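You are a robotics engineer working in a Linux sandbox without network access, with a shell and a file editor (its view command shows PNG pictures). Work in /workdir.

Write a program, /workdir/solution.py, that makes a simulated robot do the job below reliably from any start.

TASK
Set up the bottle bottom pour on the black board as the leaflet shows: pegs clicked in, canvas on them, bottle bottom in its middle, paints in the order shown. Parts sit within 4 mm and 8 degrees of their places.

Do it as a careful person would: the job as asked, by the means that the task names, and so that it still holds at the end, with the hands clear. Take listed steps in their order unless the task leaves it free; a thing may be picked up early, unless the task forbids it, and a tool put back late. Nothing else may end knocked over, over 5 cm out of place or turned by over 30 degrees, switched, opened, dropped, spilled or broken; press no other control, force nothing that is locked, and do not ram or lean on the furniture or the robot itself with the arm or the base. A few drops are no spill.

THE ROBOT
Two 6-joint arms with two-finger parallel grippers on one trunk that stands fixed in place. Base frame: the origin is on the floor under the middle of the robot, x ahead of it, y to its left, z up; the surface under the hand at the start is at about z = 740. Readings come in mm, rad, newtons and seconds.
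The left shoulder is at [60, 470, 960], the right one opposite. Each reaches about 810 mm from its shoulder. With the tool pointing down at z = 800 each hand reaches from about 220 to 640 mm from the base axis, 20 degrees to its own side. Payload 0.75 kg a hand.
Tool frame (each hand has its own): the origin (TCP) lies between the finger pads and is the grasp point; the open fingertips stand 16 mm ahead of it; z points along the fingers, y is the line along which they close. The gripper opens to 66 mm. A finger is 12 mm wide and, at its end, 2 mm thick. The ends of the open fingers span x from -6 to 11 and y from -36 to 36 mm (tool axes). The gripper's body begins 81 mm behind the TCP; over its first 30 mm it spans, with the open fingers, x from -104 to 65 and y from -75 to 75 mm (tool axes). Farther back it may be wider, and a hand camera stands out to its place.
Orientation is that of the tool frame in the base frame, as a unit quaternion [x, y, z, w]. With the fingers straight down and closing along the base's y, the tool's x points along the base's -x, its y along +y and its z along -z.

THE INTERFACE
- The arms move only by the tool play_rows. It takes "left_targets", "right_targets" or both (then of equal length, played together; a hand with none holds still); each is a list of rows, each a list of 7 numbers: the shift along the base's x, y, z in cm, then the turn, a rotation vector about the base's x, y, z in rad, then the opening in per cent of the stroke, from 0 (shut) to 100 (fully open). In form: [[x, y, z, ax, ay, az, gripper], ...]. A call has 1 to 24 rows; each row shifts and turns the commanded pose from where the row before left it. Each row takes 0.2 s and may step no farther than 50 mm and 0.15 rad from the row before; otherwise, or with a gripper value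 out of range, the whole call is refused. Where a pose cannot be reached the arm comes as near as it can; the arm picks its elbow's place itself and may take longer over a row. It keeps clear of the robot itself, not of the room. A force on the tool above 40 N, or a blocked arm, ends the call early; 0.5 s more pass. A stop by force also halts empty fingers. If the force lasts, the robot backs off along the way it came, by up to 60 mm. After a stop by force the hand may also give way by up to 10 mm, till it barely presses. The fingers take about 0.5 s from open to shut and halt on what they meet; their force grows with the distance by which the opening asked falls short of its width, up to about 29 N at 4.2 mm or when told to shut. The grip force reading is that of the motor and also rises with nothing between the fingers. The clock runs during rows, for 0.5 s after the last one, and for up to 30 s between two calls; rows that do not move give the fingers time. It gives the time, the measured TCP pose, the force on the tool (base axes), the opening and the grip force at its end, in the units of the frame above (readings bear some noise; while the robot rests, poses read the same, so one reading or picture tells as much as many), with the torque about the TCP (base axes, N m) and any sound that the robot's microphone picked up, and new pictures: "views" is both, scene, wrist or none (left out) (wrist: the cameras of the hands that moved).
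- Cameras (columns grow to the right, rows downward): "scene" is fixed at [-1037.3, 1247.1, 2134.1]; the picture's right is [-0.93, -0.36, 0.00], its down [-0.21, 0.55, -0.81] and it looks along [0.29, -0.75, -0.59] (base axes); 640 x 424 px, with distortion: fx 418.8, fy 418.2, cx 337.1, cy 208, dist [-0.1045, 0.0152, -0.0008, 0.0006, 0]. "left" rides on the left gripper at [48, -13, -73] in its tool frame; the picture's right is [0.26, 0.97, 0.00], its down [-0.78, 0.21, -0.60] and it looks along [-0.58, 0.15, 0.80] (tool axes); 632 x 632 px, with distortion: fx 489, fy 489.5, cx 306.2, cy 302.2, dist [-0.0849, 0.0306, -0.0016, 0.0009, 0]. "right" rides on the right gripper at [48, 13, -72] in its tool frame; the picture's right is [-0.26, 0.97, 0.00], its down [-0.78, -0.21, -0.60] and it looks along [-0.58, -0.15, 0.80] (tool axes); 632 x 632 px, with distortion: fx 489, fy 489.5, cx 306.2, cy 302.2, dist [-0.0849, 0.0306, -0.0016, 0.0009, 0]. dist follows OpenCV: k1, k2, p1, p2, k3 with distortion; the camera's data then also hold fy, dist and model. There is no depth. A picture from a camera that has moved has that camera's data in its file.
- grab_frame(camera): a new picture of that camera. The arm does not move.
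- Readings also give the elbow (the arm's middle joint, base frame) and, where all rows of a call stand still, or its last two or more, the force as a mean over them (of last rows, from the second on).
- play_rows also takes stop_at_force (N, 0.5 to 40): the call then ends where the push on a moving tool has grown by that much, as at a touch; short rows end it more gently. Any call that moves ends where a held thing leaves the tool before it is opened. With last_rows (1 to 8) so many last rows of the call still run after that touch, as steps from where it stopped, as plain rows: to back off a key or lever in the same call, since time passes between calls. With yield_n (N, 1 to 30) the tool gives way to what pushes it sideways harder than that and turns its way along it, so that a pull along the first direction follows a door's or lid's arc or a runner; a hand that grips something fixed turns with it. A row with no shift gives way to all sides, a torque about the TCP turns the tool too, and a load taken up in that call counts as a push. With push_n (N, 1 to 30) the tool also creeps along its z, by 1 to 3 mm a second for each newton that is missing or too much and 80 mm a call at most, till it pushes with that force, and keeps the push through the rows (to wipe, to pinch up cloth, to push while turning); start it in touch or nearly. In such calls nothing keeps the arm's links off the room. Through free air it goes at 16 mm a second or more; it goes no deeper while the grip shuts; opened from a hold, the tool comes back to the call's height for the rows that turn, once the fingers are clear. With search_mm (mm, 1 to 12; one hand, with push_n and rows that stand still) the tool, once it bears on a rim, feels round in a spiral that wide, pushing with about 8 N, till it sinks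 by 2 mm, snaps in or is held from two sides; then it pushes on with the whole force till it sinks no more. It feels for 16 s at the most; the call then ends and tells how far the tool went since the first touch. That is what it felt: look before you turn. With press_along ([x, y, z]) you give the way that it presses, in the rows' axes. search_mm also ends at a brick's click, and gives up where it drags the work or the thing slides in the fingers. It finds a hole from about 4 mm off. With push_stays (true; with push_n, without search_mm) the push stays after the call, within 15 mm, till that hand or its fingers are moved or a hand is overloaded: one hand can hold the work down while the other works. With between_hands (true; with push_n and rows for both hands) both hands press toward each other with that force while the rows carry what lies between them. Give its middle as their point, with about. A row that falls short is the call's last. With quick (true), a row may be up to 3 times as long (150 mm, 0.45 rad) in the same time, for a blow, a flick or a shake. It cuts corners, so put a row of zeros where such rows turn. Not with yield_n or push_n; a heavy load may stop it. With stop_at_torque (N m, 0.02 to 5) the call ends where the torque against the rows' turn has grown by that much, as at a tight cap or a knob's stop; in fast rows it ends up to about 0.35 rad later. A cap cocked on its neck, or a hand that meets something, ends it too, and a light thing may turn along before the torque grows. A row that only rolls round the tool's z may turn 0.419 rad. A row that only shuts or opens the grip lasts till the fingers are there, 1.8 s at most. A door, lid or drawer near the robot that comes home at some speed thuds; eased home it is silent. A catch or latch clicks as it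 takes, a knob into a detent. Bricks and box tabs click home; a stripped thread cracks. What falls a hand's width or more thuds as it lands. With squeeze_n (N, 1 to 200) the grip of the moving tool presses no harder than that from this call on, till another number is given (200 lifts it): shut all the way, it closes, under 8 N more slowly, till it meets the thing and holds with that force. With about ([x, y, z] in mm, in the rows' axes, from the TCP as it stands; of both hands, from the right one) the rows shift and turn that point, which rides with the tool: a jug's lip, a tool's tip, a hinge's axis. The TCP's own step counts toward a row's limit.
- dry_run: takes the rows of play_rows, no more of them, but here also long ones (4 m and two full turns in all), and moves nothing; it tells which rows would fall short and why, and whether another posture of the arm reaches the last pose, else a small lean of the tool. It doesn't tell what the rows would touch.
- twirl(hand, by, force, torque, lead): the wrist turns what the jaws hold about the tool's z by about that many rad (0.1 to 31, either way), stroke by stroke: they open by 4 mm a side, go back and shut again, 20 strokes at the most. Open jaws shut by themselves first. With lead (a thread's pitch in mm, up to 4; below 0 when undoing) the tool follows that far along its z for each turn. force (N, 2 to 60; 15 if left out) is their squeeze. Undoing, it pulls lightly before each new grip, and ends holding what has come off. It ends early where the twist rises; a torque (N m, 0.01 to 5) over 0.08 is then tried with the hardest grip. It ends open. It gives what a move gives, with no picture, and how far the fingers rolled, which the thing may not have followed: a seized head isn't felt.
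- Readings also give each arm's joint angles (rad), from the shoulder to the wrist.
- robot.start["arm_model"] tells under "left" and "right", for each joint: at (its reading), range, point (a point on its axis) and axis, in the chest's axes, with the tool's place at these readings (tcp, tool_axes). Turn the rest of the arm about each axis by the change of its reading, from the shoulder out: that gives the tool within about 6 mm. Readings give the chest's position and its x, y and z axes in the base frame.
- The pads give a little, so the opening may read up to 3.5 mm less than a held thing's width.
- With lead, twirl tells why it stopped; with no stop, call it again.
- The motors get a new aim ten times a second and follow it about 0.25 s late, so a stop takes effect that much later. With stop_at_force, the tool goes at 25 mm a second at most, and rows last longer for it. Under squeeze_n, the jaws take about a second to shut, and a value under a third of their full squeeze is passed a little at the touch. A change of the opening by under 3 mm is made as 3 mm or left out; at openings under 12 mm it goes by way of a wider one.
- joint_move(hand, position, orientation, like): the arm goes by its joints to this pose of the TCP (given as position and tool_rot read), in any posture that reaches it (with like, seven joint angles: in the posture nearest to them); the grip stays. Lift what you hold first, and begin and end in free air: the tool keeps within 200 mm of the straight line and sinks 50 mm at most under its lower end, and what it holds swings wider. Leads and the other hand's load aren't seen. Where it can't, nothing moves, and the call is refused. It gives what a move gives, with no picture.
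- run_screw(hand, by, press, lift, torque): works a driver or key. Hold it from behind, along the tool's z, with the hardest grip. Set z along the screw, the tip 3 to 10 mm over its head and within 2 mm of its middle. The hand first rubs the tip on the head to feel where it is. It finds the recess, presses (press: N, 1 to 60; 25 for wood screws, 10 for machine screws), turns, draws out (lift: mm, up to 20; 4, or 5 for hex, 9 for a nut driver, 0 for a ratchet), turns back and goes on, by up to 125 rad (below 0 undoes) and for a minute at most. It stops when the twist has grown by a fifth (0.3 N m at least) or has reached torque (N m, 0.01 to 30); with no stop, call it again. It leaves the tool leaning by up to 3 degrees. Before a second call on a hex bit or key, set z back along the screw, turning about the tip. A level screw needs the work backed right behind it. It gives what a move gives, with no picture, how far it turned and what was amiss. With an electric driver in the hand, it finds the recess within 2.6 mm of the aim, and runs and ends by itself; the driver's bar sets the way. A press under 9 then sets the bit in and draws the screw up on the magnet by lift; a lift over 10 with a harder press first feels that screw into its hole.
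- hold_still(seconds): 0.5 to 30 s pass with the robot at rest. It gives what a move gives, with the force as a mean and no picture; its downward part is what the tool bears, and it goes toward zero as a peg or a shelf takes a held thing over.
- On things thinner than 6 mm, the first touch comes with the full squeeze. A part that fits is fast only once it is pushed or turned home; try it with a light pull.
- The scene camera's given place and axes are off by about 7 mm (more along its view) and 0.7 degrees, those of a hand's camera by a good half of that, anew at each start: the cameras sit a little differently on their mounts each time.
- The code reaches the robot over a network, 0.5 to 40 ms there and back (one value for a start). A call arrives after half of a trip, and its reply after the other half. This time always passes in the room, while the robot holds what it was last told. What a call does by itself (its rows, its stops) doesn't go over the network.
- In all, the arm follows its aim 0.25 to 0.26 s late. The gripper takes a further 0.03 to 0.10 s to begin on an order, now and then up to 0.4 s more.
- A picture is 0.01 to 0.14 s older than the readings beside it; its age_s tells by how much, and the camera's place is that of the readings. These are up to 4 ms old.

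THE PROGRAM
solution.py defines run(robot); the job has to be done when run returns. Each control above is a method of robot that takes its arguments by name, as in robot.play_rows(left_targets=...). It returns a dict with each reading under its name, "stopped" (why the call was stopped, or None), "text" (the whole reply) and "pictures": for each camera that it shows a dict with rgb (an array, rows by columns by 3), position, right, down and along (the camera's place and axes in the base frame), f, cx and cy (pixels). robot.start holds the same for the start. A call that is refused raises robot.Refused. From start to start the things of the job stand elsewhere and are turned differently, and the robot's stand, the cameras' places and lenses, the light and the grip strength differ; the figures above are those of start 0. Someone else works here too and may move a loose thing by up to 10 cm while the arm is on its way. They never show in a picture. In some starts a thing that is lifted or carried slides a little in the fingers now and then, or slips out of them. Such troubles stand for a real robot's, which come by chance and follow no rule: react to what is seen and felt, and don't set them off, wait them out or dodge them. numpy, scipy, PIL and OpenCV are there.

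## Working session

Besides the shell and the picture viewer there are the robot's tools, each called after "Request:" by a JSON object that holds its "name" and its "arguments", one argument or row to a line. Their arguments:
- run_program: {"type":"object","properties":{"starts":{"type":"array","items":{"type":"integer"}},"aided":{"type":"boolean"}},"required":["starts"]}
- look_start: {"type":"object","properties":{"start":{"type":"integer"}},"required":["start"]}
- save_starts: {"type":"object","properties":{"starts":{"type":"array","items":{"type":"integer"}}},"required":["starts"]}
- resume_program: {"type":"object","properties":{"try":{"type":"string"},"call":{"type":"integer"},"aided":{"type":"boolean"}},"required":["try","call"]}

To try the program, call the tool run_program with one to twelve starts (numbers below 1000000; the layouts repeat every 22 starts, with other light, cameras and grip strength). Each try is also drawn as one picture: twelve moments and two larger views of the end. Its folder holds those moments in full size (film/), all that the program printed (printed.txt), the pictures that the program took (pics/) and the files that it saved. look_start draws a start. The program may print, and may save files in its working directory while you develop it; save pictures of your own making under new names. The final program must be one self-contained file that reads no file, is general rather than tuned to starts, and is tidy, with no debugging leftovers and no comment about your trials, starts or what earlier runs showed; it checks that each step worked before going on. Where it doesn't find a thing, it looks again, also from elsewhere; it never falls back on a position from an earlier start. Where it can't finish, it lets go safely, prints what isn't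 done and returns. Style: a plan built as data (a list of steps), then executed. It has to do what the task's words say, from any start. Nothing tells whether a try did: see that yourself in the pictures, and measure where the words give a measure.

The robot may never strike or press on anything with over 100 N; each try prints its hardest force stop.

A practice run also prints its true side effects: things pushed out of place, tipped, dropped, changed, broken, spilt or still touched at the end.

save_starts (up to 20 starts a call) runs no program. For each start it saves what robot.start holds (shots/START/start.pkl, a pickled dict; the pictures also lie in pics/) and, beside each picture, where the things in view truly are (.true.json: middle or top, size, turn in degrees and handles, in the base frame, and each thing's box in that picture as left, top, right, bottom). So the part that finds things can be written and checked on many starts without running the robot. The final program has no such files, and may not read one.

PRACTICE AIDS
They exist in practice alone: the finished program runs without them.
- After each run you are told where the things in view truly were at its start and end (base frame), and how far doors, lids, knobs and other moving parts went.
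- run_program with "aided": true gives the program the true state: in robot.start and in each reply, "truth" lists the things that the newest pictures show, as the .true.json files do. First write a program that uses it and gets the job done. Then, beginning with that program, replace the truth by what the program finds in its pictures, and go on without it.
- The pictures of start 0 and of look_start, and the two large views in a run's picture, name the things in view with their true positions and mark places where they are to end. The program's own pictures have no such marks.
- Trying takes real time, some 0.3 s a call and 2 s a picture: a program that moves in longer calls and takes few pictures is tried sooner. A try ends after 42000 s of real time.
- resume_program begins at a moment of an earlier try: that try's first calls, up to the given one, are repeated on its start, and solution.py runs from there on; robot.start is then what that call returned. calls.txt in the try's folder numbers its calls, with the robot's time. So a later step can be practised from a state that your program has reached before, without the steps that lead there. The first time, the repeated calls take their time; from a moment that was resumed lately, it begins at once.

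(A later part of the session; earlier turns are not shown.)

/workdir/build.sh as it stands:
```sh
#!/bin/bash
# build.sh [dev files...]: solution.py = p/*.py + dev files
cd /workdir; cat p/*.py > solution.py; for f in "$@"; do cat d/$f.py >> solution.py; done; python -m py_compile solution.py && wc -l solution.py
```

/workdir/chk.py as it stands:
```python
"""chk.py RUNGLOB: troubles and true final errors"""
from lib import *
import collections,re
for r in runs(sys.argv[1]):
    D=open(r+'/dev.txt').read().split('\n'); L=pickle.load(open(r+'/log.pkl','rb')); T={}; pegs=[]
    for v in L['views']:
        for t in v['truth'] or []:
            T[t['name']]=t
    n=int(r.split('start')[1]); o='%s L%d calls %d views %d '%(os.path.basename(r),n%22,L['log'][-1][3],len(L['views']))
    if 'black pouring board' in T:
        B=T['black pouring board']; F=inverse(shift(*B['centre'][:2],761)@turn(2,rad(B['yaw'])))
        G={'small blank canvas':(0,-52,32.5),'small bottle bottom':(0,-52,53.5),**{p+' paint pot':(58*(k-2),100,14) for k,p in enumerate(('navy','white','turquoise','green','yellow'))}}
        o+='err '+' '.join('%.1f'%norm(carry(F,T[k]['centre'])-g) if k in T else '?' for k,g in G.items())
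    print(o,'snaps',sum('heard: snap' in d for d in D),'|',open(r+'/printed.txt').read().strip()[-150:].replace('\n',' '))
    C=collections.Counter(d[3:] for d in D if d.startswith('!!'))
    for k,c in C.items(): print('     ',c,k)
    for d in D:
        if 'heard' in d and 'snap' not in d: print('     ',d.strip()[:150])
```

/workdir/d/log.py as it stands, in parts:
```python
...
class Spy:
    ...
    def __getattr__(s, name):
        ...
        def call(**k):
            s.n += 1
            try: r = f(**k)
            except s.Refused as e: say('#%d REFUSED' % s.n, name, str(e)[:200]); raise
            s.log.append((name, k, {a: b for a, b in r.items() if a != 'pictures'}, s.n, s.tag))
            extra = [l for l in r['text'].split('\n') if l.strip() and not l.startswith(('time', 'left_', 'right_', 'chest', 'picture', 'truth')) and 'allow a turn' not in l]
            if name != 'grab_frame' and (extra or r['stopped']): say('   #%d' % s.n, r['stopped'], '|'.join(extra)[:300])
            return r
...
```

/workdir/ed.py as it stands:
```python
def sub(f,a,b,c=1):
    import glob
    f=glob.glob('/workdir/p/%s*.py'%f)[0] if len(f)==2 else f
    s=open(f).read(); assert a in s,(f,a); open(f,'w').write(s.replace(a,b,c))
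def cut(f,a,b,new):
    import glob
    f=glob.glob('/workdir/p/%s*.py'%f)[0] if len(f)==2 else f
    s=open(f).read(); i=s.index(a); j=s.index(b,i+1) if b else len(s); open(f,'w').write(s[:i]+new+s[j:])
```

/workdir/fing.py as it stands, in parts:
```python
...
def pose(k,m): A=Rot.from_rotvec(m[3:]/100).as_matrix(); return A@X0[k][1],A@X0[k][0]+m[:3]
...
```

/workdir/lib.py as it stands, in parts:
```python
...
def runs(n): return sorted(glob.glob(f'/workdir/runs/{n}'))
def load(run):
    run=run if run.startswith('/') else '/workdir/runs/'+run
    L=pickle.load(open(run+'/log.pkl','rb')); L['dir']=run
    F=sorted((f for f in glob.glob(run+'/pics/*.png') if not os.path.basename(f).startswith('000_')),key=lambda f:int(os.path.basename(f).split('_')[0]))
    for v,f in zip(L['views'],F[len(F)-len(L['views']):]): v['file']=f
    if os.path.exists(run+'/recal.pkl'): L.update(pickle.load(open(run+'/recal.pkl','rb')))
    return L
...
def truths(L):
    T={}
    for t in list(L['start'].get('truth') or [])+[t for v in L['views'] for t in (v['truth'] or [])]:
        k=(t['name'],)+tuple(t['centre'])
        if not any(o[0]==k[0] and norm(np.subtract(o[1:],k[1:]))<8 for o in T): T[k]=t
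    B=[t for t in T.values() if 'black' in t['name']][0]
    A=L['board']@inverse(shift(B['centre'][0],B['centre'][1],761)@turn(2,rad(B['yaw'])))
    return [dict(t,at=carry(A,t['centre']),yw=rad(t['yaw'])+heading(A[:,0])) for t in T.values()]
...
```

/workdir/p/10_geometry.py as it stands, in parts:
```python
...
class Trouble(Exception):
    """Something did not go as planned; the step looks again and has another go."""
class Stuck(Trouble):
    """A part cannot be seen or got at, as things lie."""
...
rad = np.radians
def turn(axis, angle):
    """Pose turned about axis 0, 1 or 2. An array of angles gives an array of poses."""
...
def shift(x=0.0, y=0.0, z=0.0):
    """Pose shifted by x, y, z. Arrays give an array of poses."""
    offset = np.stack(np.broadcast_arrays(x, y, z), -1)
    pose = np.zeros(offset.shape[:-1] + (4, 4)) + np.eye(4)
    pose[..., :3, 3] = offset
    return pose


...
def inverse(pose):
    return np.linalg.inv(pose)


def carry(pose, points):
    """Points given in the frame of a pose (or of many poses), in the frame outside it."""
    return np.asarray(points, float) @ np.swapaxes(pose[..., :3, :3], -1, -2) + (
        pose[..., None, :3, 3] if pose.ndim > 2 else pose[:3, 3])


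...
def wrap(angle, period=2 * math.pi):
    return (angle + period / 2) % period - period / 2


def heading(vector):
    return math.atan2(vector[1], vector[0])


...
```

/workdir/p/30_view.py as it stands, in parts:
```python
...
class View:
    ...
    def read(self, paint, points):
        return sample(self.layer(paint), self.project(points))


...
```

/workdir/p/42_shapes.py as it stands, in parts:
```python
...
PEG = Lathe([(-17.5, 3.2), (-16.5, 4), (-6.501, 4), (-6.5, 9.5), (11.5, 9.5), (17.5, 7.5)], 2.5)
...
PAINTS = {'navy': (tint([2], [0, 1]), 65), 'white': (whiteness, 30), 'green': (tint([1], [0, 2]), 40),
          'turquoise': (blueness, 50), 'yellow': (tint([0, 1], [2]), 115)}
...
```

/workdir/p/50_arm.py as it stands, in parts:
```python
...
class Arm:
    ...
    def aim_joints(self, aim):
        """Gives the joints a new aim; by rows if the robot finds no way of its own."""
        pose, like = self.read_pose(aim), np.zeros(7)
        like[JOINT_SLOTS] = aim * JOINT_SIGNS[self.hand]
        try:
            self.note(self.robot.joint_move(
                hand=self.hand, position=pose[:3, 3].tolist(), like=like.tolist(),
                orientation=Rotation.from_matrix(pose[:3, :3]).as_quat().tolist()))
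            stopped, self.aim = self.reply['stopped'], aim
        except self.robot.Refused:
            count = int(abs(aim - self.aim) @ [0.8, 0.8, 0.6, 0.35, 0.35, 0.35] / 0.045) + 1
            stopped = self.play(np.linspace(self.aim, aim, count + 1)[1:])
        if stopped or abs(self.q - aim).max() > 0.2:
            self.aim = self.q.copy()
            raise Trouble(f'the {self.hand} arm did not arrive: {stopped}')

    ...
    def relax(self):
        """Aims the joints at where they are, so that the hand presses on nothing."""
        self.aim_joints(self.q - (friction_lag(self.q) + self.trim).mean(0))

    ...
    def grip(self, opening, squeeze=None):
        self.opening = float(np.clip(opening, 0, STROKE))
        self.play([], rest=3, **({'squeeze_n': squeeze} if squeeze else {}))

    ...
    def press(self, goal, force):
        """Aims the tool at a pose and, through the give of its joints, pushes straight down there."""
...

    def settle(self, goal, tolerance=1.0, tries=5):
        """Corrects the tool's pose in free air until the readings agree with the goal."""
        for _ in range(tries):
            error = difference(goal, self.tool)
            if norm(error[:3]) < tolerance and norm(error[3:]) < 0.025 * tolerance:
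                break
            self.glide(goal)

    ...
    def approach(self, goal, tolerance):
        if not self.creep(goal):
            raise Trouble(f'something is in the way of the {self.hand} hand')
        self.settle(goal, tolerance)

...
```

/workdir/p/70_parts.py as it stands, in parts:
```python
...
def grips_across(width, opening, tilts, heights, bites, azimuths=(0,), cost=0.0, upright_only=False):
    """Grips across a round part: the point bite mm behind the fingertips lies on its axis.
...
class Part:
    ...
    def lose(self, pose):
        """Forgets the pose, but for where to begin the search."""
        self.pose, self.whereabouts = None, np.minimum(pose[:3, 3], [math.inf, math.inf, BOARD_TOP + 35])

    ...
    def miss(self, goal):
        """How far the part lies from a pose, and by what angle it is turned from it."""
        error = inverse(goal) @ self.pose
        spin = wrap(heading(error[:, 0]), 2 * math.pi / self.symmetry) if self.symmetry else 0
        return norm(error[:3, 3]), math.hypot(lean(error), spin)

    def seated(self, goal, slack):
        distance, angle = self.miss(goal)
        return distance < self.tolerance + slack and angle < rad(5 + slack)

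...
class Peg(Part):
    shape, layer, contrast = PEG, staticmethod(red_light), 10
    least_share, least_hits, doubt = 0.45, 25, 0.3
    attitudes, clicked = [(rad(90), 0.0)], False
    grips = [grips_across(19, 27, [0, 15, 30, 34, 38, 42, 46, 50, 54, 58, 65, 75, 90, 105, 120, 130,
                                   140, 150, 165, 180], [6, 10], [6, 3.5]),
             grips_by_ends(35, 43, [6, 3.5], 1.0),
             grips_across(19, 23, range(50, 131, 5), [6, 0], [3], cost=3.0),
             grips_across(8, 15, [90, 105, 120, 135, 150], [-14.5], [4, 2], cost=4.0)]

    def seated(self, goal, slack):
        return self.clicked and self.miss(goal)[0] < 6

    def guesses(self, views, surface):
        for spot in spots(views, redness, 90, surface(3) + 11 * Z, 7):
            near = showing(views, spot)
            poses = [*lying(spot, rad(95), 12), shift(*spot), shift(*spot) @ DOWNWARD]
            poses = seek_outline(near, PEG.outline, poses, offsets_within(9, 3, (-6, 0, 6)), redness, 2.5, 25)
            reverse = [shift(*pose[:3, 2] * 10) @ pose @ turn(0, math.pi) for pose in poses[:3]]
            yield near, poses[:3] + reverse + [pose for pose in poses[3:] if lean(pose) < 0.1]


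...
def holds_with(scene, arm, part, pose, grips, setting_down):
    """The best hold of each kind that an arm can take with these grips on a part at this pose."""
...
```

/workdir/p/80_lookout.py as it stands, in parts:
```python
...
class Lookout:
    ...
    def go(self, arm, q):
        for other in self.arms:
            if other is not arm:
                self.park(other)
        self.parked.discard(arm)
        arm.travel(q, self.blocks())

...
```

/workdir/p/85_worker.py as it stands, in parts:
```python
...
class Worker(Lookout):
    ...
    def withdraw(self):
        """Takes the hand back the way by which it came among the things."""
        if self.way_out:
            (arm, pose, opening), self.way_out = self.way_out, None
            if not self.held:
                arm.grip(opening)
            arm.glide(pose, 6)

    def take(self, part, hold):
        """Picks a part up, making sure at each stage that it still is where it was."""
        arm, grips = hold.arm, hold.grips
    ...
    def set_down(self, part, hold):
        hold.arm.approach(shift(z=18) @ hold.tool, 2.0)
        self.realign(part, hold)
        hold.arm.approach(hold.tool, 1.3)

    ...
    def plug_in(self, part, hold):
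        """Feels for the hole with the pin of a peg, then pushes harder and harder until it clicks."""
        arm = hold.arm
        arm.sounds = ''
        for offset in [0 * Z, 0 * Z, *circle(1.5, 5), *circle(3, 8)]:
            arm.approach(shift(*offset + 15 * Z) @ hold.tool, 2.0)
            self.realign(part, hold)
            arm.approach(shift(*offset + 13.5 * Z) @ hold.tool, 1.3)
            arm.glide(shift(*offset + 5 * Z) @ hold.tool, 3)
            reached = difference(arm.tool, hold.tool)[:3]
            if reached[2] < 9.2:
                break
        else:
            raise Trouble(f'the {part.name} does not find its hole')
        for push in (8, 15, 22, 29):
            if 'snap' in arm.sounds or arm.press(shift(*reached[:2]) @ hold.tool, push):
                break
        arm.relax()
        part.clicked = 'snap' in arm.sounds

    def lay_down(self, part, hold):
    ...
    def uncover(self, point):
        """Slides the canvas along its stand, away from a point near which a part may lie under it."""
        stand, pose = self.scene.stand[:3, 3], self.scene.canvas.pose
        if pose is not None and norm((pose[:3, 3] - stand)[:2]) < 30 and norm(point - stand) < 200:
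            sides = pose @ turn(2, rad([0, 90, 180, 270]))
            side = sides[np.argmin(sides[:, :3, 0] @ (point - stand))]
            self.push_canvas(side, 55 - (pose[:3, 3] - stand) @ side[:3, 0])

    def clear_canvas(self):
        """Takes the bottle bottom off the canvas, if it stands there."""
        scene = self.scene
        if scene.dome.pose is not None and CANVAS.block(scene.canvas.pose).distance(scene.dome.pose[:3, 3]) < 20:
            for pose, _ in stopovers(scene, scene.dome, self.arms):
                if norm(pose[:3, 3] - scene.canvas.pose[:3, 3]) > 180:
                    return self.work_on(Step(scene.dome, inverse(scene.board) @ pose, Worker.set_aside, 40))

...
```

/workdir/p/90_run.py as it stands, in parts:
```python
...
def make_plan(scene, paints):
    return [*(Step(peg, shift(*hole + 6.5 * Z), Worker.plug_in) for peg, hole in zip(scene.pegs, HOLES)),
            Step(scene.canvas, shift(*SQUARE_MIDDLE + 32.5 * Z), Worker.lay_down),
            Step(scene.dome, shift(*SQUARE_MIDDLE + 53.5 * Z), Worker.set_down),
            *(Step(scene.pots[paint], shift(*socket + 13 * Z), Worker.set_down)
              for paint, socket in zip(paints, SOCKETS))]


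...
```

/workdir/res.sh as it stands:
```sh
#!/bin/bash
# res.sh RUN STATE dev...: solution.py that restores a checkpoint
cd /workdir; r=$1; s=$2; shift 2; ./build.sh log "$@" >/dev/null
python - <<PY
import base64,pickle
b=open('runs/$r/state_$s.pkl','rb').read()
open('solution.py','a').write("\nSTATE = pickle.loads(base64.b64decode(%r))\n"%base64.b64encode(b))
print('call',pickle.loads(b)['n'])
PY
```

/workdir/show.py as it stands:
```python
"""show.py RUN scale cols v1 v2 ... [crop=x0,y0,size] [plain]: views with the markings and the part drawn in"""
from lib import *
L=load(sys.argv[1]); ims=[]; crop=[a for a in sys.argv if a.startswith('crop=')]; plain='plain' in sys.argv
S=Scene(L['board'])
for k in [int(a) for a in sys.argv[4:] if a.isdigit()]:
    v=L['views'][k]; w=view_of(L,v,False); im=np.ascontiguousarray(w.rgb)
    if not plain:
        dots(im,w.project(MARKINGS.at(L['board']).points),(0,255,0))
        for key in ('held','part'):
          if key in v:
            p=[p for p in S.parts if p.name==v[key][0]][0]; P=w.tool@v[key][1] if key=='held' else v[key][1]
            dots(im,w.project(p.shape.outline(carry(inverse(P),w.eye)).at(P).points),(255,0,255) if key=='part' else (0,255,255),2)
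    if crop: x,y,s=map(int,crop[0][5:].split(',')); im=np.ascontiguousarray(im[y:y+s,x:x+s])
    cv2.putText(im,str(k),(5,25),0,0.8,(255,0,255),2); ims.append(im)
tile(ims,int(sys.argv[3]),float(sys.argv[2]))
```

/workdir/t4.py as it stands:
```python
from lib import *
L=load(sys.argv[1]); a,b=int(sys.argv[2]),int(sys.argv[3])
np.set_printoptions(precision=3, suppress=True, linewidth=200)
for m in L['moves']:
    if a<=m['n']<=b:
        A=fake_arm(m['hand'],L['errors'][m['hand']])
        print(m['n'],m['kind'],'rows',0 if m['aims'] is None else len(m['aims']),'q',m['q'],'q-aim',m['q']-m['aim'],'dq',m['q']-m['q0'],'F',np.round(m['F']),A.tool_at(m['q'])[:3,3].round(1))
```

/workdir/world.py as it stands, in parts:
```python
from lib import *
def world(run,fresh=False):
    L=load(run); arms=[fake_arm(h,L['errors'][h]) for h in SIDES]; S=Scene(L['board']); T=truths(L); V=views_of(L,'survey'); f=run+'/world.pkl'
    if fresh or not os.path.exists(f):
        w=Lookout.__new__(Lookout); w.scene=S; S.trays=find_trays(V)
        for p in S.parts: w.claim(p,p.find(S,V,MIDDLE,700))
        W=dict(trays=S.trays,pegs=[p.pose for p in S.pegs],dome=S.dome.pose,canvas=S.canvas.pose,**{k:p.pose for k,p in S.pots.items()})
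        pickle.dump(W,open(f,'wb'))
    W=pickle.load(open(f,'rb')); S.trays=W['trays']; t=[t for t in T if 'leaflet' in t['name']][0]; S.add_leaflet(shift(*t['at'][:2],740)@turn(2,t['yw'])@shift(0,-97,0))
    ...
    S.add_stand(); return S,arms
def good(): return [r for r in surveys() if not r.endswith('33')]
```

View /workdir/runs/033_start46/film.png

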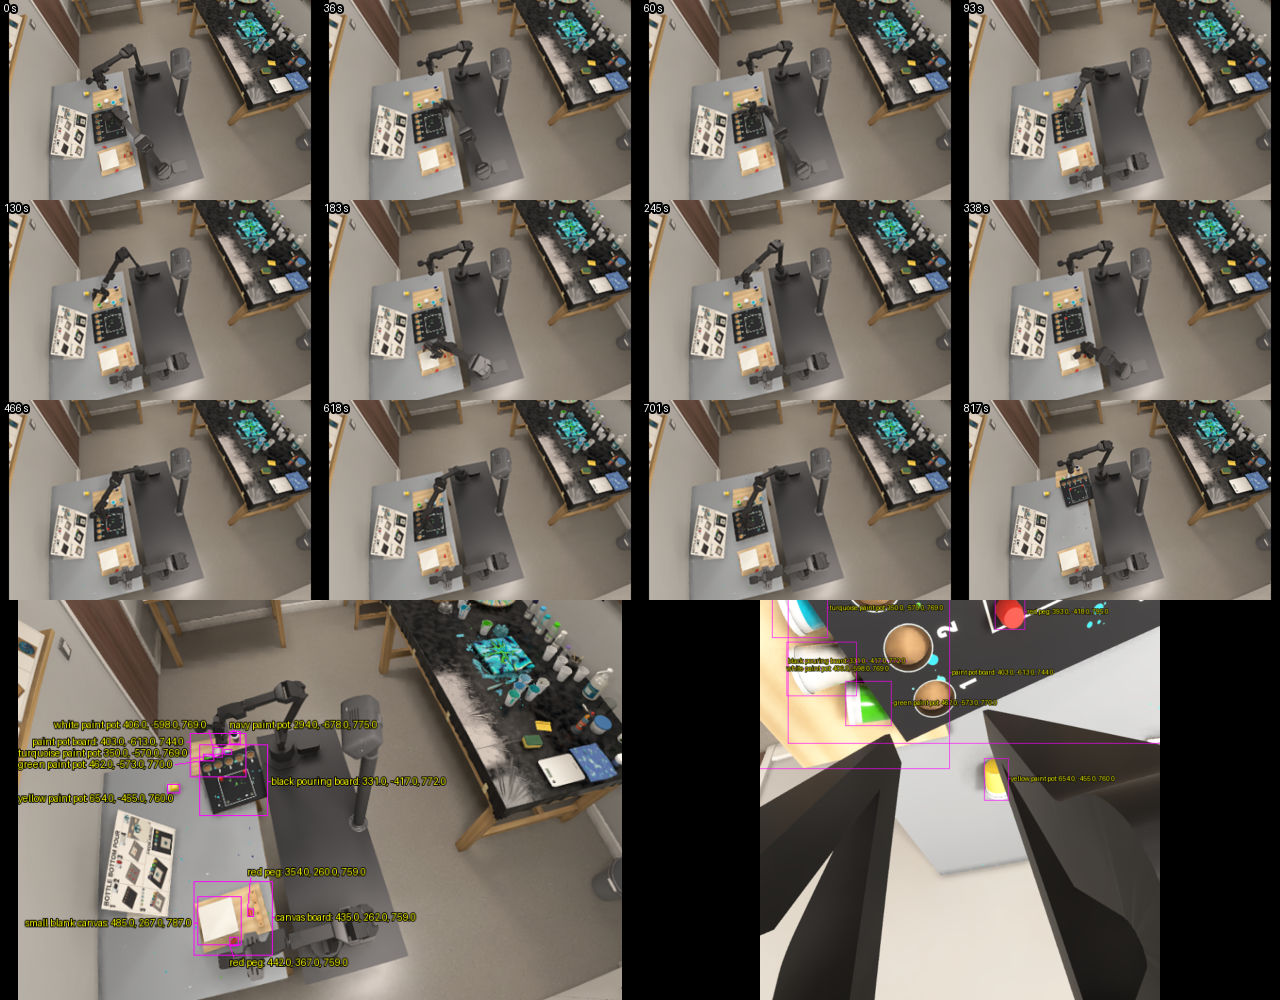

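```bash
cd /workdir && python - <<'E'
from ed import *
sub('70','''             grips_across(8, 15, [90, 105, 120, 135, 150], [-14.5], [4, 2], cost=4.0)]
''','''             grips_across(8, 15, [90, 105, 120, 135, 150], [-14.5], [4, 2], cost=4.0)]
    thumb = grips_across(0, 0, [0, 10, 20], [PEG.top], [0])
''')
sub('85','''        for push in (8, 15, 22, 29):
            if 'snap' in arm.sounds or arm.press(shift(*reached[:2]) @ hold.tool, push):
                break
        arm.relax()
        part.clicked = 'snap' in arm.sounds
''','''        part.clicked = arm.click(shift(*reached[:2]) @ hold.tool)

    def press_home(self, part, goal):
        """Presses with the shut fingers on a peg that stands in its hole but has not clicked."""
        holds = [hold for arm in self.arms
                 for hold in holds_with(self.scene, arm, part, goal, part.thumb, True).values()]
        if not holds:
            raise Stuck(f'no hand can press the {part.name}')
        hold = min(holds, key=lambda hold: hold.cost)
        arm = hold.arm
        self.go(arm, hold.hover)
        arm.grip(0, part.squeeze)
        self.way_out = arm, arm.tool, 0
        arm.approach(shift(z=8) @ hold.tool, 1.3)
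        arm.sounds = ''
        part.clicked = arm.click(hold.tool) or part.pressed
        part.pressed = True
        part.lose(goal)
''')
sub('85','''        """Feels for the hole with the pin of a peg, then pushes harder and harder until it clicks."""''','''        """Feels for the hole with the pin of a peg, then clicks it in."""''')
sub('50','''    def settle(self''','''    def click(self, goal):
        """Presses harder and harder at a pose until something snaps. Tells whether it did."""
        for force in (8, 15, 22, 29):
            if 'snap' in self.sounds or self.press(goal, force):
                break
        self.relax()
        return 'snap' in self.sounds

    def settle(self''')
sub('70','attitudes, clicked = [(rad(90), 0.0)], False','attitudes, clicked, pressed = [(rad(90), 0.0)], False, False')
sub('70','''    def seated(self, goal, slack):
        return self.clicked and self.miss(goal)[0] < 6
''','''    def in_hole(self, goal):
        distance, angle = self.miss(goal)
        return distance < 8 and angle < 0.25

    def seated(self, goal, slack):
        return self.clicked and self.in_hole(goal)
''')
sub('85','''        if not self.held:
            if part is self.scene.canvas:
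                self.clear_canvas()
''','''        if not self.held:
            if part in self.scene.pegs and part.in_hole(goal):
                return self.press_home(part, goal)
            if part is self.scene.canvas:
                self.clear_canvas()
''')
sub('50','''            raise Trouble(f'the {self.hand} arm did not arrive: {stopped}')''','''            raise (Stuck if 'limit' in str(stopped) else Trouble)(f'the {self.hand} arm did not arrive')''')
sub('/workdir/d/log.py',"and 'allow a turn' not in l]","and 'allow a turn' not in l and 'stops so far' not in l]")
E
./res.sh 032_start46 peg_2 trace full
```

```text
call 366
```

Request:
{"name": "resume_program", "arguments": {
  "try": "032_start46",
  "call": 366,
  "aided": true
}}

```text
start 46: the program ran to its end; ended at 1507 s after 915 calls; force stops 2, the hardest at 40 N; side effects: none; picture: runs/034_start46/film.png
truly, at the start (base frame, mm): black pouring board middle [462.0, -64.0, 750.0], turned -88.0 degrees; small blank canvas middle [485.0, 267.0, 787.0], turned -85.0 degrees; small bottle bottom middle [303.0, -292.0, 762.0], turned -152.0 degrees; navy paint pot middle [339.0, -426.0, 775.0], turned 176.0 degrees; white paint pot middle [448.0, -300.0, 775.0], turned -90.0 degrees; turquoise paint pot middle [382.0, -260.0, 775.0], turned 4.0 degrees; green paint pot middle [521.0, -270.0, 775.0], turned -18.0 degrees; yellow paint pot middle [654.0, -455.0, 760.0], turned -68.0 degrees; red peg middle [527.0, 138.0, 749.0], turned -95.0 degrees; red peg middle [442.0, 367.0, 759.0], turned -58.0 degrees; red peg middle [354.0, 260.0, 759.0], turned 5.0 degrees; red peg middle [296.0, 250.0, 758.0], turned 21.0 degrees; paint pot board middle [448.0,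 -350.0, 744.0], turned -90.0 degrees; canvas board middle [435.0, 262.0, 759.0], turned -85.0 degrees
truly, at the end (base frame, mm): black pouring board middle [462.0, -64.0, 750.0], turned -88.0 degrees; small blank canvas middle [408.0, -66.0, 794.0], turned -88.0 degrees; small bottle bottom middle [408.0, -64.0, 815.0], turned -17.0 degrees; navy paint pot middle [559.0, 55.0, 775.0], turned 78.0 degrees; white paint pot middle [561.0, -3.0, 775.0], turned 151.0 degrees; turquoise paint pot middle [562.0, -61.0, 775.0], turned -130.0 degrees; green paint pot middle [563.0, -119.0, 775.0], turned -144.0 degrees; yellow paint pot middle [564.0, -179.0, 775.0], turned 81.0 degrees; paint pot board middle [448.0, -350.0, 744.0], turned -90.0 degrees; canvas board middle [436.0, 262.0, 759.0], turned -85.0 degrees
The pour is set up.
```

```bash
cd /workdir && python chk.py '034_*' && head -90 runs/034_start46/dev.txt | cut -c1-150; grep -n -B4 -A2 "limit" runs/034_start46/dev.txt | cut -c1-150 | head -40
```

```text
034_start46 L2 calls 1281 views 156 err 2.1 2.8 1.2 1.2 0.5 1.1 3.2 snaps 2 | The pour is set up.
      1 the peg 3 is not where it was thought to be
      1 the peg 3 is nowhere to be seen
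  #374 shut gap 0.0
  #380 press 8 [-2.  -0.9 -0.4] F[ 4.  5. 17.]
  #381 press 15 [-2.  -1.  -0.5] F[ 4.  5. 23.]
  #382 press 22 [-1.9 -0.9 -0.7] F[ 2.  3. 30.]
  #383 press 29 [-1.9 -0.9 -0.9] F[-3. -1. 34.]
  #385 shut gap 0.0
  v1 located [ 472.6 -127.9  768.4] lean 1
  #398 shut gap 0.0
  #403 press 8 [-2.2 -0.9 -0.7] F[ 0.  1. 14.]
  #404 press 15 [-2.1 -0.8 -0.9] F[-8. -6. 19.]
  #405 press 22 [-2.  -0.8 -1.1] F[-4. -3. 28.]
  #406 press 29 [-2.  -0.6 -1.2] F[-3. -1. 35.]
  #408 shut gap 0.0
  v3 located [ 472.9 -127.8  767.8] lean 1
miss [0.4 0. ]
== checkpoint peg 1 call 418
  #427 shut gap 0.0
  #433 press 8 [-0.8  0.9  2.4] F[-3.  4. 16.]
  #434 press 15 [-1.2  1.4  1.7] F[-10.  13.  22.]
  #435 press 22 [-0.7  1.3  1.6] F[-10.  12.  31.]
   #436 stopped in row 11 (left hand): the force on the tool passed its limit at 40 N (the readings are from after the stop); the commanded pose is no
  #436 press 29 [-0.9  0.2  1.7] F[ 4. -5.  1.]
  #438 shut gap 0.0
  v5 located [469.9  -4.4 768.1] lean 2
  #450 shut gap 0.0
  #456 press 8 [-0.5  1.9  1.5] F[-0.  2. 16.]
  #457 press 15 [-0.5  1.9  1.5] F[-12.  16.  21.]
  #458 press 22 [-0.3  1.9  1.4] F[-3.  4. 32.]
   #459 stopped in row 12 (left hand): the force on the tool passed its limit at 40 N (the readings are from after the stop); the commanded pose is no
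  #459 press 29 [-0.3  1.4  1.3] F[ 3. -3.  4.]
  #461 shut gap 0.0
  v7 located [470.   -4.6 767.9] lean 1
miss [0.9 0. ]
== checkpoint peg 2 call 470
 plan peg 3 left g35 tilt 2 cost 0.5 -> left g35 tilt 0 cost 0.5 [340.  24. 770.]
  v8 confirm FAIL [0.0 0.0 0.0 | 0.0 -0.0 0.0] 0/48
!! the peg 3 is not where it was thought to be
!! the peg 3 is nowhere to be seen
  v47 located [537.8 268.7 779.5] lean 12
  v52 located [437.1 209.9 758.9] lean 88
 plan peg 3 left g19 tilt 23 cost 3.2 -> left g19 tilt 65 cost 2.2 GOAL
  v53 confirm  [0.4 -0.1 -0.3 | -0.4 -0.2 -1.2] 47/47
  v54 confirm  [0.1 -0.1 -0.4 | -0.1 -0.1 0.3] 48/50
  v55 confirm  [0.2 -0.1 -0.4 | -0.5 -0.3 -0.1] 45/49
  #721 shut gap 17.5
  v56 in hand [0.1 -0.0 0.2 | -0.4 0.1 0.8] 35/35 (slid 35/35) gap 17.5
  v57 in hand [-0.2 0.0 0.4 | -0.1 0.0 0.2] 35/35 (slid 35/35) gap 17.5
  v58 in hand [-0.1 -0.0 0.3 | -0.1 -0.0 0.2] 35/35 (slid 35/35) gap 17.5
  v58 board [0.5 -0.4 0.0 | 0.0 0.0 0.1] 50/70
  v59 in hand [-0.2 0.1 0.0 | -0.1 0.5 0.1] 35/35 (slid 35/35) gap 17.1
  v59 board [-0.8 1.0 0.0 | 0.0 0.0 -0.1] 47/66
  v60 in hand [-0.0 0.0 0.1 | -0.1 0.2 0.1] 35/35 (slid 35/35) gap 17.1
  v60 board [-0.2 0.6 0.0 | 0.0 0.0 0.1] 51/72
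  v61 in hand [-0.0 0.0 0.0 | 0.0 0.2 -0.0] 35/35 (slid 35/35) gap 17.1
  v61 board [1.3 -1.7 0.0 | 0.0 0.0 0.0] 47/70
  #761 press 8 [0.3 0.2 4.4] F[-6. 16. 21.]
   #762 None heard: snap
  #762 press 15 [0.5 0.7 0.6] F[-1.  6. 23.]
  v62 board [-1.1 0.9 0.0 | 0.0 0.0 -0.2] 280/281
  v62 confirm  [0.5 -0.0 0.7 | 1.4 3.0 0.0] 63/65
miss [0.8 0.1]
== checkpoint peg 3 call 780
 plan peg 4 left g19 tilt 38 cost 0.5 -> left g19 tilt 50 cost 0.3 GOAL
  v64 confirm  [0.4 0.3 -0.4 | 0.5 -0.7 0.3] 45/45
  v65 confirm  [0.2 -0.1 -0.5 | -0.1 0.1 0.2] 46/46
  v66 confirm  [0.1 0.0 -1.0 | 0.2 -0.3 0.2] 46/47
  #797 shut gap 17.1
  v67 in hand [-0.8 0.2 0.8 | -0.1 0.3 0.1] 31/33 (slid 31/33) gap 17.1
  v68 in hand [-0.1 -0.1 -0.0 | -0.2 -0.1 0.2] 33/34 (slid 34/34) gap 17.1
  v68 board [-0.1 0.8 0.0 | 0.0 0.0 0.0] 18/36
  v69 in hand [0.0 0.0 -0.0 | -0.1 -0.1 0.1] 34/34 (slid 34/34) gap 17.1
  #814 press 8 [0.1 0.4 4.4] F[ 1.  3. 18.]
   #815 None heard: snap
  #815 press 15 [-0.1  0.5  0.3] F[-1.  3. 22.]
  v70 confirm  [0.6 -0.5 0.7 | 2.7 0.8 -0.0] 70/71
miss [1.  0.1]
== checkpoint peg 4 call 828
 plan canvas left g17 tilt 63 cost 3.2 -> left g17 tilt 64 cost 2.3 GOAL
  v72 confirm  [1.7 -0.1 -1.1 | -0.5 0.2 -0.4] 66/67
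  v73 confirm  [1.0 -0.5 -0.5 | 0.1 -0.3 0.5] 64/67
  v74 confirm  [0.1 -0.7 0.2 | 0.2 0.0 0.5] 66/71
  #847 shut gap 24.3
  v75 in hand [8.7 -2.8 0.3 | 1.8 -3.4 1.0] 22/63 (slid 44/56) gap 16.3
#852 REFUSED joint_move it found no way there; nothing moved
#855 REFUSED joint_move it found no way there; nothing moved
  v76 in hand [0.1 0.4 -0.2 | -0.5 0.3 -0.1] 44/56 (slid 42/54) gap 16.3
  #867 shut gap 16.7
  v77 lying [8.6 -7.3 0.4 | -0.1 0.0 -0.3] 55/64
  v78 lying [4.9 -1.3 0.1 | -0.5 0.1 1.2] 59/65
  v79 lying [2.3 -0.6 -0.2 | -0.6 0.0 0.8] 58/65
17-  #427 shut gap 0.0
18-  #433 press 8 [-0.8  0.9  2.4] F[-3.  4. 16.]
19-  #434 press 15 [-1.2  1.4  1.7] F[-10.  13.  22.]
20-  #435 press 22 [-0.7  1.3  1.6] F[-10.  12.  31.]
21:   #436 stopped in row 11 (left hand): the force on the tool passed its limit at 40 N (the readings are from after the stop); the commanded pose is
22-  #436 press 29 [-0.9  0.2  1.7] F[ 4. -5.  1.]
23-  #438 shut gap 0.0
--
25-  #450 shut gap 0.0
26-  #456 press 8 [-0.5  1.9  1.5] F[-0.  2. 16.]
27-  #457 press 15 [-0.5  1.9  1.5] F[-12.  16.  21.]
28-  #458 press 22 [-0.3  1.9  1.4] F[-3.  4. 32.]
29:   #459 stopped in row 12 (left hand): the force on the tool passed its limit at 40 N (the readings are from after the stop); the commanded pose is
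30-  #459 press 29 [-0.3  1.4  1.3] F[ 3. -3.  4.]
31-  #461 shut gap 0.0
```

```bash
cd /workdir && sed -n 91,112p runs/034_start46/dev.txt | cut -c1-150; tail -9 runs/034_start46/dev.txt | cut -c1-150; python show.py 034_start46 0.62 4 46 47 48 49 plain; python - <<'E'
from lib import *
for r in runs('03[124]_*'):
    L=pickle.load(open(r+'/log.pkl','rb')); T={}
    for v in L['views']:
        for t in v['truth'] or []: T[t['name']]=t
    B=T['black pouring board']; F=inverse(shift(*B['centre'][:2],761)@turn(2,rad(B['yaw'])))
    print(r[-11:],B['centre'],B['yaw'],[carry(F,T[k]['centre']).round(1).tolist() for k in ('small blank canvas','small bottle bottom','navy paint pot','yellow paint pot')])
E
```

```text
  v80 lying [1.7 0.2 -0.2 | -0.5 0.0 0.6] 59/66
  v81 lying [0.7 0.1 0.0 | -0.5 -0.1 0.7] 56/64
  v82 confirm  [-2.0 1.3 0.4 | -0.5 0.3 0.3] 217/238
 plan canvas left g17 tilt 65 cost 2.3 -> left g17 tilt 64 cost 2.3 GOAL
  v84 confirm  [4.7 -3.1 -0.8 | -0.1 0.3 -1.1] 56/57
  v85 confirm  [0.2 -2.9 -0.5 | -0.1 -0.4 0.4] 58/68
  v86 confirm  [0.6 -3.9 0.2 | 0.1 -0.2 0.6] 60/70
  #928 shut gap 23.9
  v87 in hand [7.6 -4.0 -2.1 | 1.9 1.9 1.0] 22/69 (slid 43/59) gap 16.3
  v88 in hand [0.1 -0.1 -0.5 | 0.0 -0.4 -0.2] 34/58 (slid 35/52) gap 16.3
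  #943 shut gap 16.7
  v89 lying [5.2 -6.2 -0.1 | -0.4 0.1 0.2] 59/65
  v90 lying [1.6 0.2 0.1 | -0.5 0.2 0.1] 61/65
  v91 lying [1.3 0.3 -0.1 | -0.5 0.1 0.3] 58/65
  v92 lying [1.0 -0.7 -0.0 | -0.5 0.2 -0.2] 61/65
  v93 lying [0.9 -0.6 -0.1 | -0.6 0.1 -0.2] 59/65
  v94 confirm  [-1.4 0.1 0.2 | -0.5 0.4 -0.2] 217/252
miss [1.4 0. ]
== checkpoint canvas call 974
 plan bottle bottom right g57 tilt 0 cost 0.2 -> right g57 tilt 0 cost 1.4 GOAL
  v96 confirm  [0.4 0.3 -0.1 | 0.1 1.0 0.3] 41/47
  v97 confirm  [0.0 0.1 -0.1 | 0.3 -0.1 0.3] 34/44
== checkpoint yellow paint call 1259
  v152 confirm  [-0.5 -0.3 0.3 | 0.6 -0.5 0.1] 525/539
  v152 confirm  [-0.3 0.2 -0.2 | 0.4 -0.2 -0.3] 174/176
  v152 confirm  [0.4 0.8 -0.5 | 1.0 -1.2 0.0] 209/225
  v152 confirm  [-0.1 0.3 -0.1 | -0.3 -0.5 0.0] 121/129
  v152 confirm  [-0.3 0.5 0.3 | 1.0 0.0 -0.0] 212/217
  v152 confirm  [-0.5 0.3 0.5 | 0.9 0.1 -0.0] 167/175
  v152 confirm  [-1.0 -0.0 0.5 | 0.0 0.9 -0.0] 148/155
END 57.859963469Traceback (most recent call last):
  File "<stdin>", line 6, in <module>
KeyError: 'black pouring board'
```

View /workdir/v/a.png

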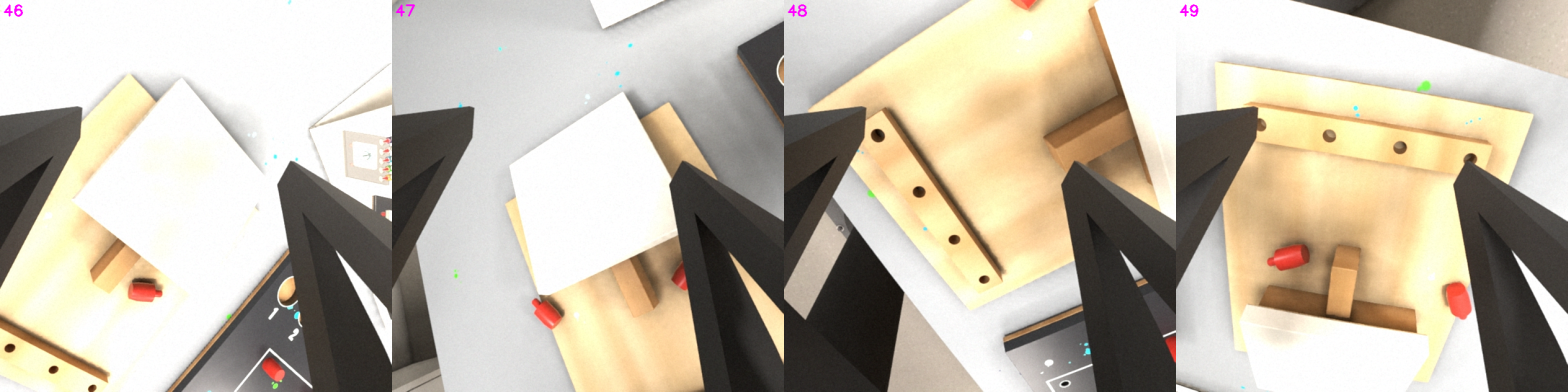

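```bash
cd /workdir && cat > t6.py <<'E'
from lib import *
A=[]
for r in sum([runs(a) for a in sys.argv[1:]],[]):
    if 'set up' not in open(r+'/printed.txt').read(): continue
    L=pickle.load(open(r+'/log.pkl','rb')); T={}
    for v in L['views']:
        for t in v['truth'] or []: T[t['name']]=t
    if not T: continue
    B=T['black pouring board']; F=inverse(shift(*B['centre'][:2],761)@turn(2,rad(B['yaw'])))
    e=[carry(F,T[k]['centre'])[:2]-g for k,g in (('small blank canvas',(0,-52)),('small bottle bottom',(0,-52)),('navy paint pot',(-116,100)),('turquoise paint pot',(0,100)),('yellow paint pot',(116,100)))]
    yaws=[round(wrap(T[k]['yaw']-B['yaw'],p),1) for k,p in (('small blank canvas',90),('small bottle bottom',72))]
    A.append(np.ravel(e)); print(r[-11:],B['yaw'],np.ravel(e).round(1),yaws)
print('mean',np.mean(A,0).round(1),'sd',np.std(A,0).round(1))
E
python t6.py '03[124]_*'; ls shots | head -3; python - <<'E'
import json,glob
f=sorted(glob.glob('/workdir/shots/*/pics/*scene*.true.json'))[0]; print(open(f).read()[:900])
E
```

```text
032_start47 -88.0 [ 0.2  1.  -1.8  0.   1.5  1.1 -0.5  0.1  1.5 -2. ] [0.0, -1.0]
032_start48 -93.0 [-0.2 -1.1 -1.2 -1.1 -1.3 -1.  -0.2  0.1  0.  -1.8] [-1.0, 0.0]
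034_start46 -88.0 [ 0.1 -2.  -1.9 -2.   0.5  1.1  0.5  0.   2.5 -2.1] [0.0, -1.0]
mean [ 0.  -0.7 -1.6 -1.   0.2  0.4 -0.1  0.1  1.3 -2. ] sd [0.2 1.3 0.3 0.8 1.2 1.  0.4 0.  1.  0.1]
0
1
10
{"time_s": 0.0, "things": [{"name": "black pouring board", "centre": [436.0, -47.0, 750.0], "size": [300.0, 300.0, 21.0], "yaw": -91.0, "tilt": 0, "foot_top_z": [740.0, 761.0], "box": [130, 208, 210, 256]}, {"name": "small blank canvas", "centre": [495.0, 250.0, 787.0], "size": [150.0, 150.0, 17.0], "yaw": -91.0, "tilt": 0, "foot_top_z": [779.0, 796.0], "box": [97, 242, 141, 272]}, {"name": "small bottle bottom", "centre": [338.0, -253.0, 762.0], "size": [56.0, 57.0, 25.0], "yaw": -73.0, "tilt": 0, "foot_top_z": [749.0, 774.0], "box": [202, 208, 212, 216]}, {"name": "navy paint pot", "centre": [395.0, -517.0, 760.0], "size": [47.0, 47.0, 52.0], "yaw": 4.0, "tilt": 83, "foot_top_z": [729.0, 792.0], "box": [221, 181, 231, 191]}, {"name": "white paint pot", "centre": [486.0, -294.0, 775.0], "size": [47.0, 47.0, 52.0], "yaw": -133.0, "tilt": 0, "foot_top_z": [749.0, 801.0], "box": [185, 195,
```

```bash
cd /workdir && cat > t7.py <<'E'
from world import *
E_=[]
for r in good():
    S,arms=world(r); L=load(r); T=truths(L)
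    t=[t for t in T if 'bottom' in t['name']][0]; d=S.dome.pose[:3,3]-t['at']
    pots=[S.pots[p].pose[:3,3]-[t for t in T if t['name'].startswith(p)][0]['at'] for p in PAINTS]
    d2=d-np.median(pots,0)
    E_.append(np.r_[d2[:2],carry(turn(2,-t['yw']),d2)[:2],np.degrees(wrap(heading(S.dome.pose[:,0])-t['yw'],rad(72)))])
E_=np.array(E_); print(E_.mean(0),E_.std(0))
E
python t7.py; grep -h -A9 "plan bottle" runs/032_start4[78]/dev.txt runs/034*/dev.txt | grep -v "in hand" | cut -c1-100
```

```text
[-0.04  0.21  0.7  -0.01  0.05] [0.74 0.94 0.47 0.87 0.61]
 plan bottle bottom right g57 tilt 0 cost 0.1 -> right g57 tilt 0 cost 1.6 GOAL
  v149 confirm  [0.1 0.3 -0.0 | 1.3 -0.4 0.4] 43/46
  v150 confirm  [-0.2 0.1 -0.1 | 0.3 -0.3 0.3] 36/45
  v151 confirm  [-0.1 0.1 -0.1 | 2.7 0.3 1.6] 31/43
  #826 shut gap 53.9
  v155 confirm  [0.0 0.4 1.2 | 0.0 -0.3 -1.3] 95/95
miss [1.3 0. ]
--
 plan bottle bottom right g57 tilt 10 cost 0.1 -> right g57 tilt 10 cost 1.7 GOAL
  v128 confirm  [0.4 -0.4 -0.0 | 0.4 -0.0 -0.1] 44/48
  v129 confirm  [0.2 0.3 -0.1 | 0.3 -0.1 0.2] 35/47
  v130 confirm  [0.0 -0.2 -0.0 | 0.8 -1.1 0.3] 29/45
  #706 shut gap 54.3
  v134 confirm  [-0.3 0.9 1.2 | 0.4 -0.5 -0.3] 90/90
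miss [1.5 0. ]
--
 plan bottle bottom right g57 tilt 0 cost 0.2 -> right g57 tilt 0 cost 1.4 GOAL
  v96 confirm  [0.4 0.3 -0.1 | 0.1 1.0 0.3] 41/47
  v97 confirm  [0.0 0.1 -0.1 | 0.3 -0.1 0.3] 34/44
  v98 confirm  [0.2 0.5 0.1 | 4.2 1.8 2.6] 30/42
  #992 shut gap 54.3
  v102 confirm  [-0.4 0.9 1.2 | -0.1 -0.1 -0.4] 93/95
miss [1.9 0. ]
```

```bash
cd /workdir && python - <<'E'
from ed import *
sub('90','32.5 * Z','33 * Z'); sub('90','53.5 * Z','54.5 * Z'); sub('90','13 * Z','13.5 * Z')
sub('85','hold.arm.approach(hold.tool, 1.3)','hold.arm.approach(shift(z=-0.7) @ hold.tool, 1.3)')
E
./build.sh log trace full
```

```text
2189 solution.py
```

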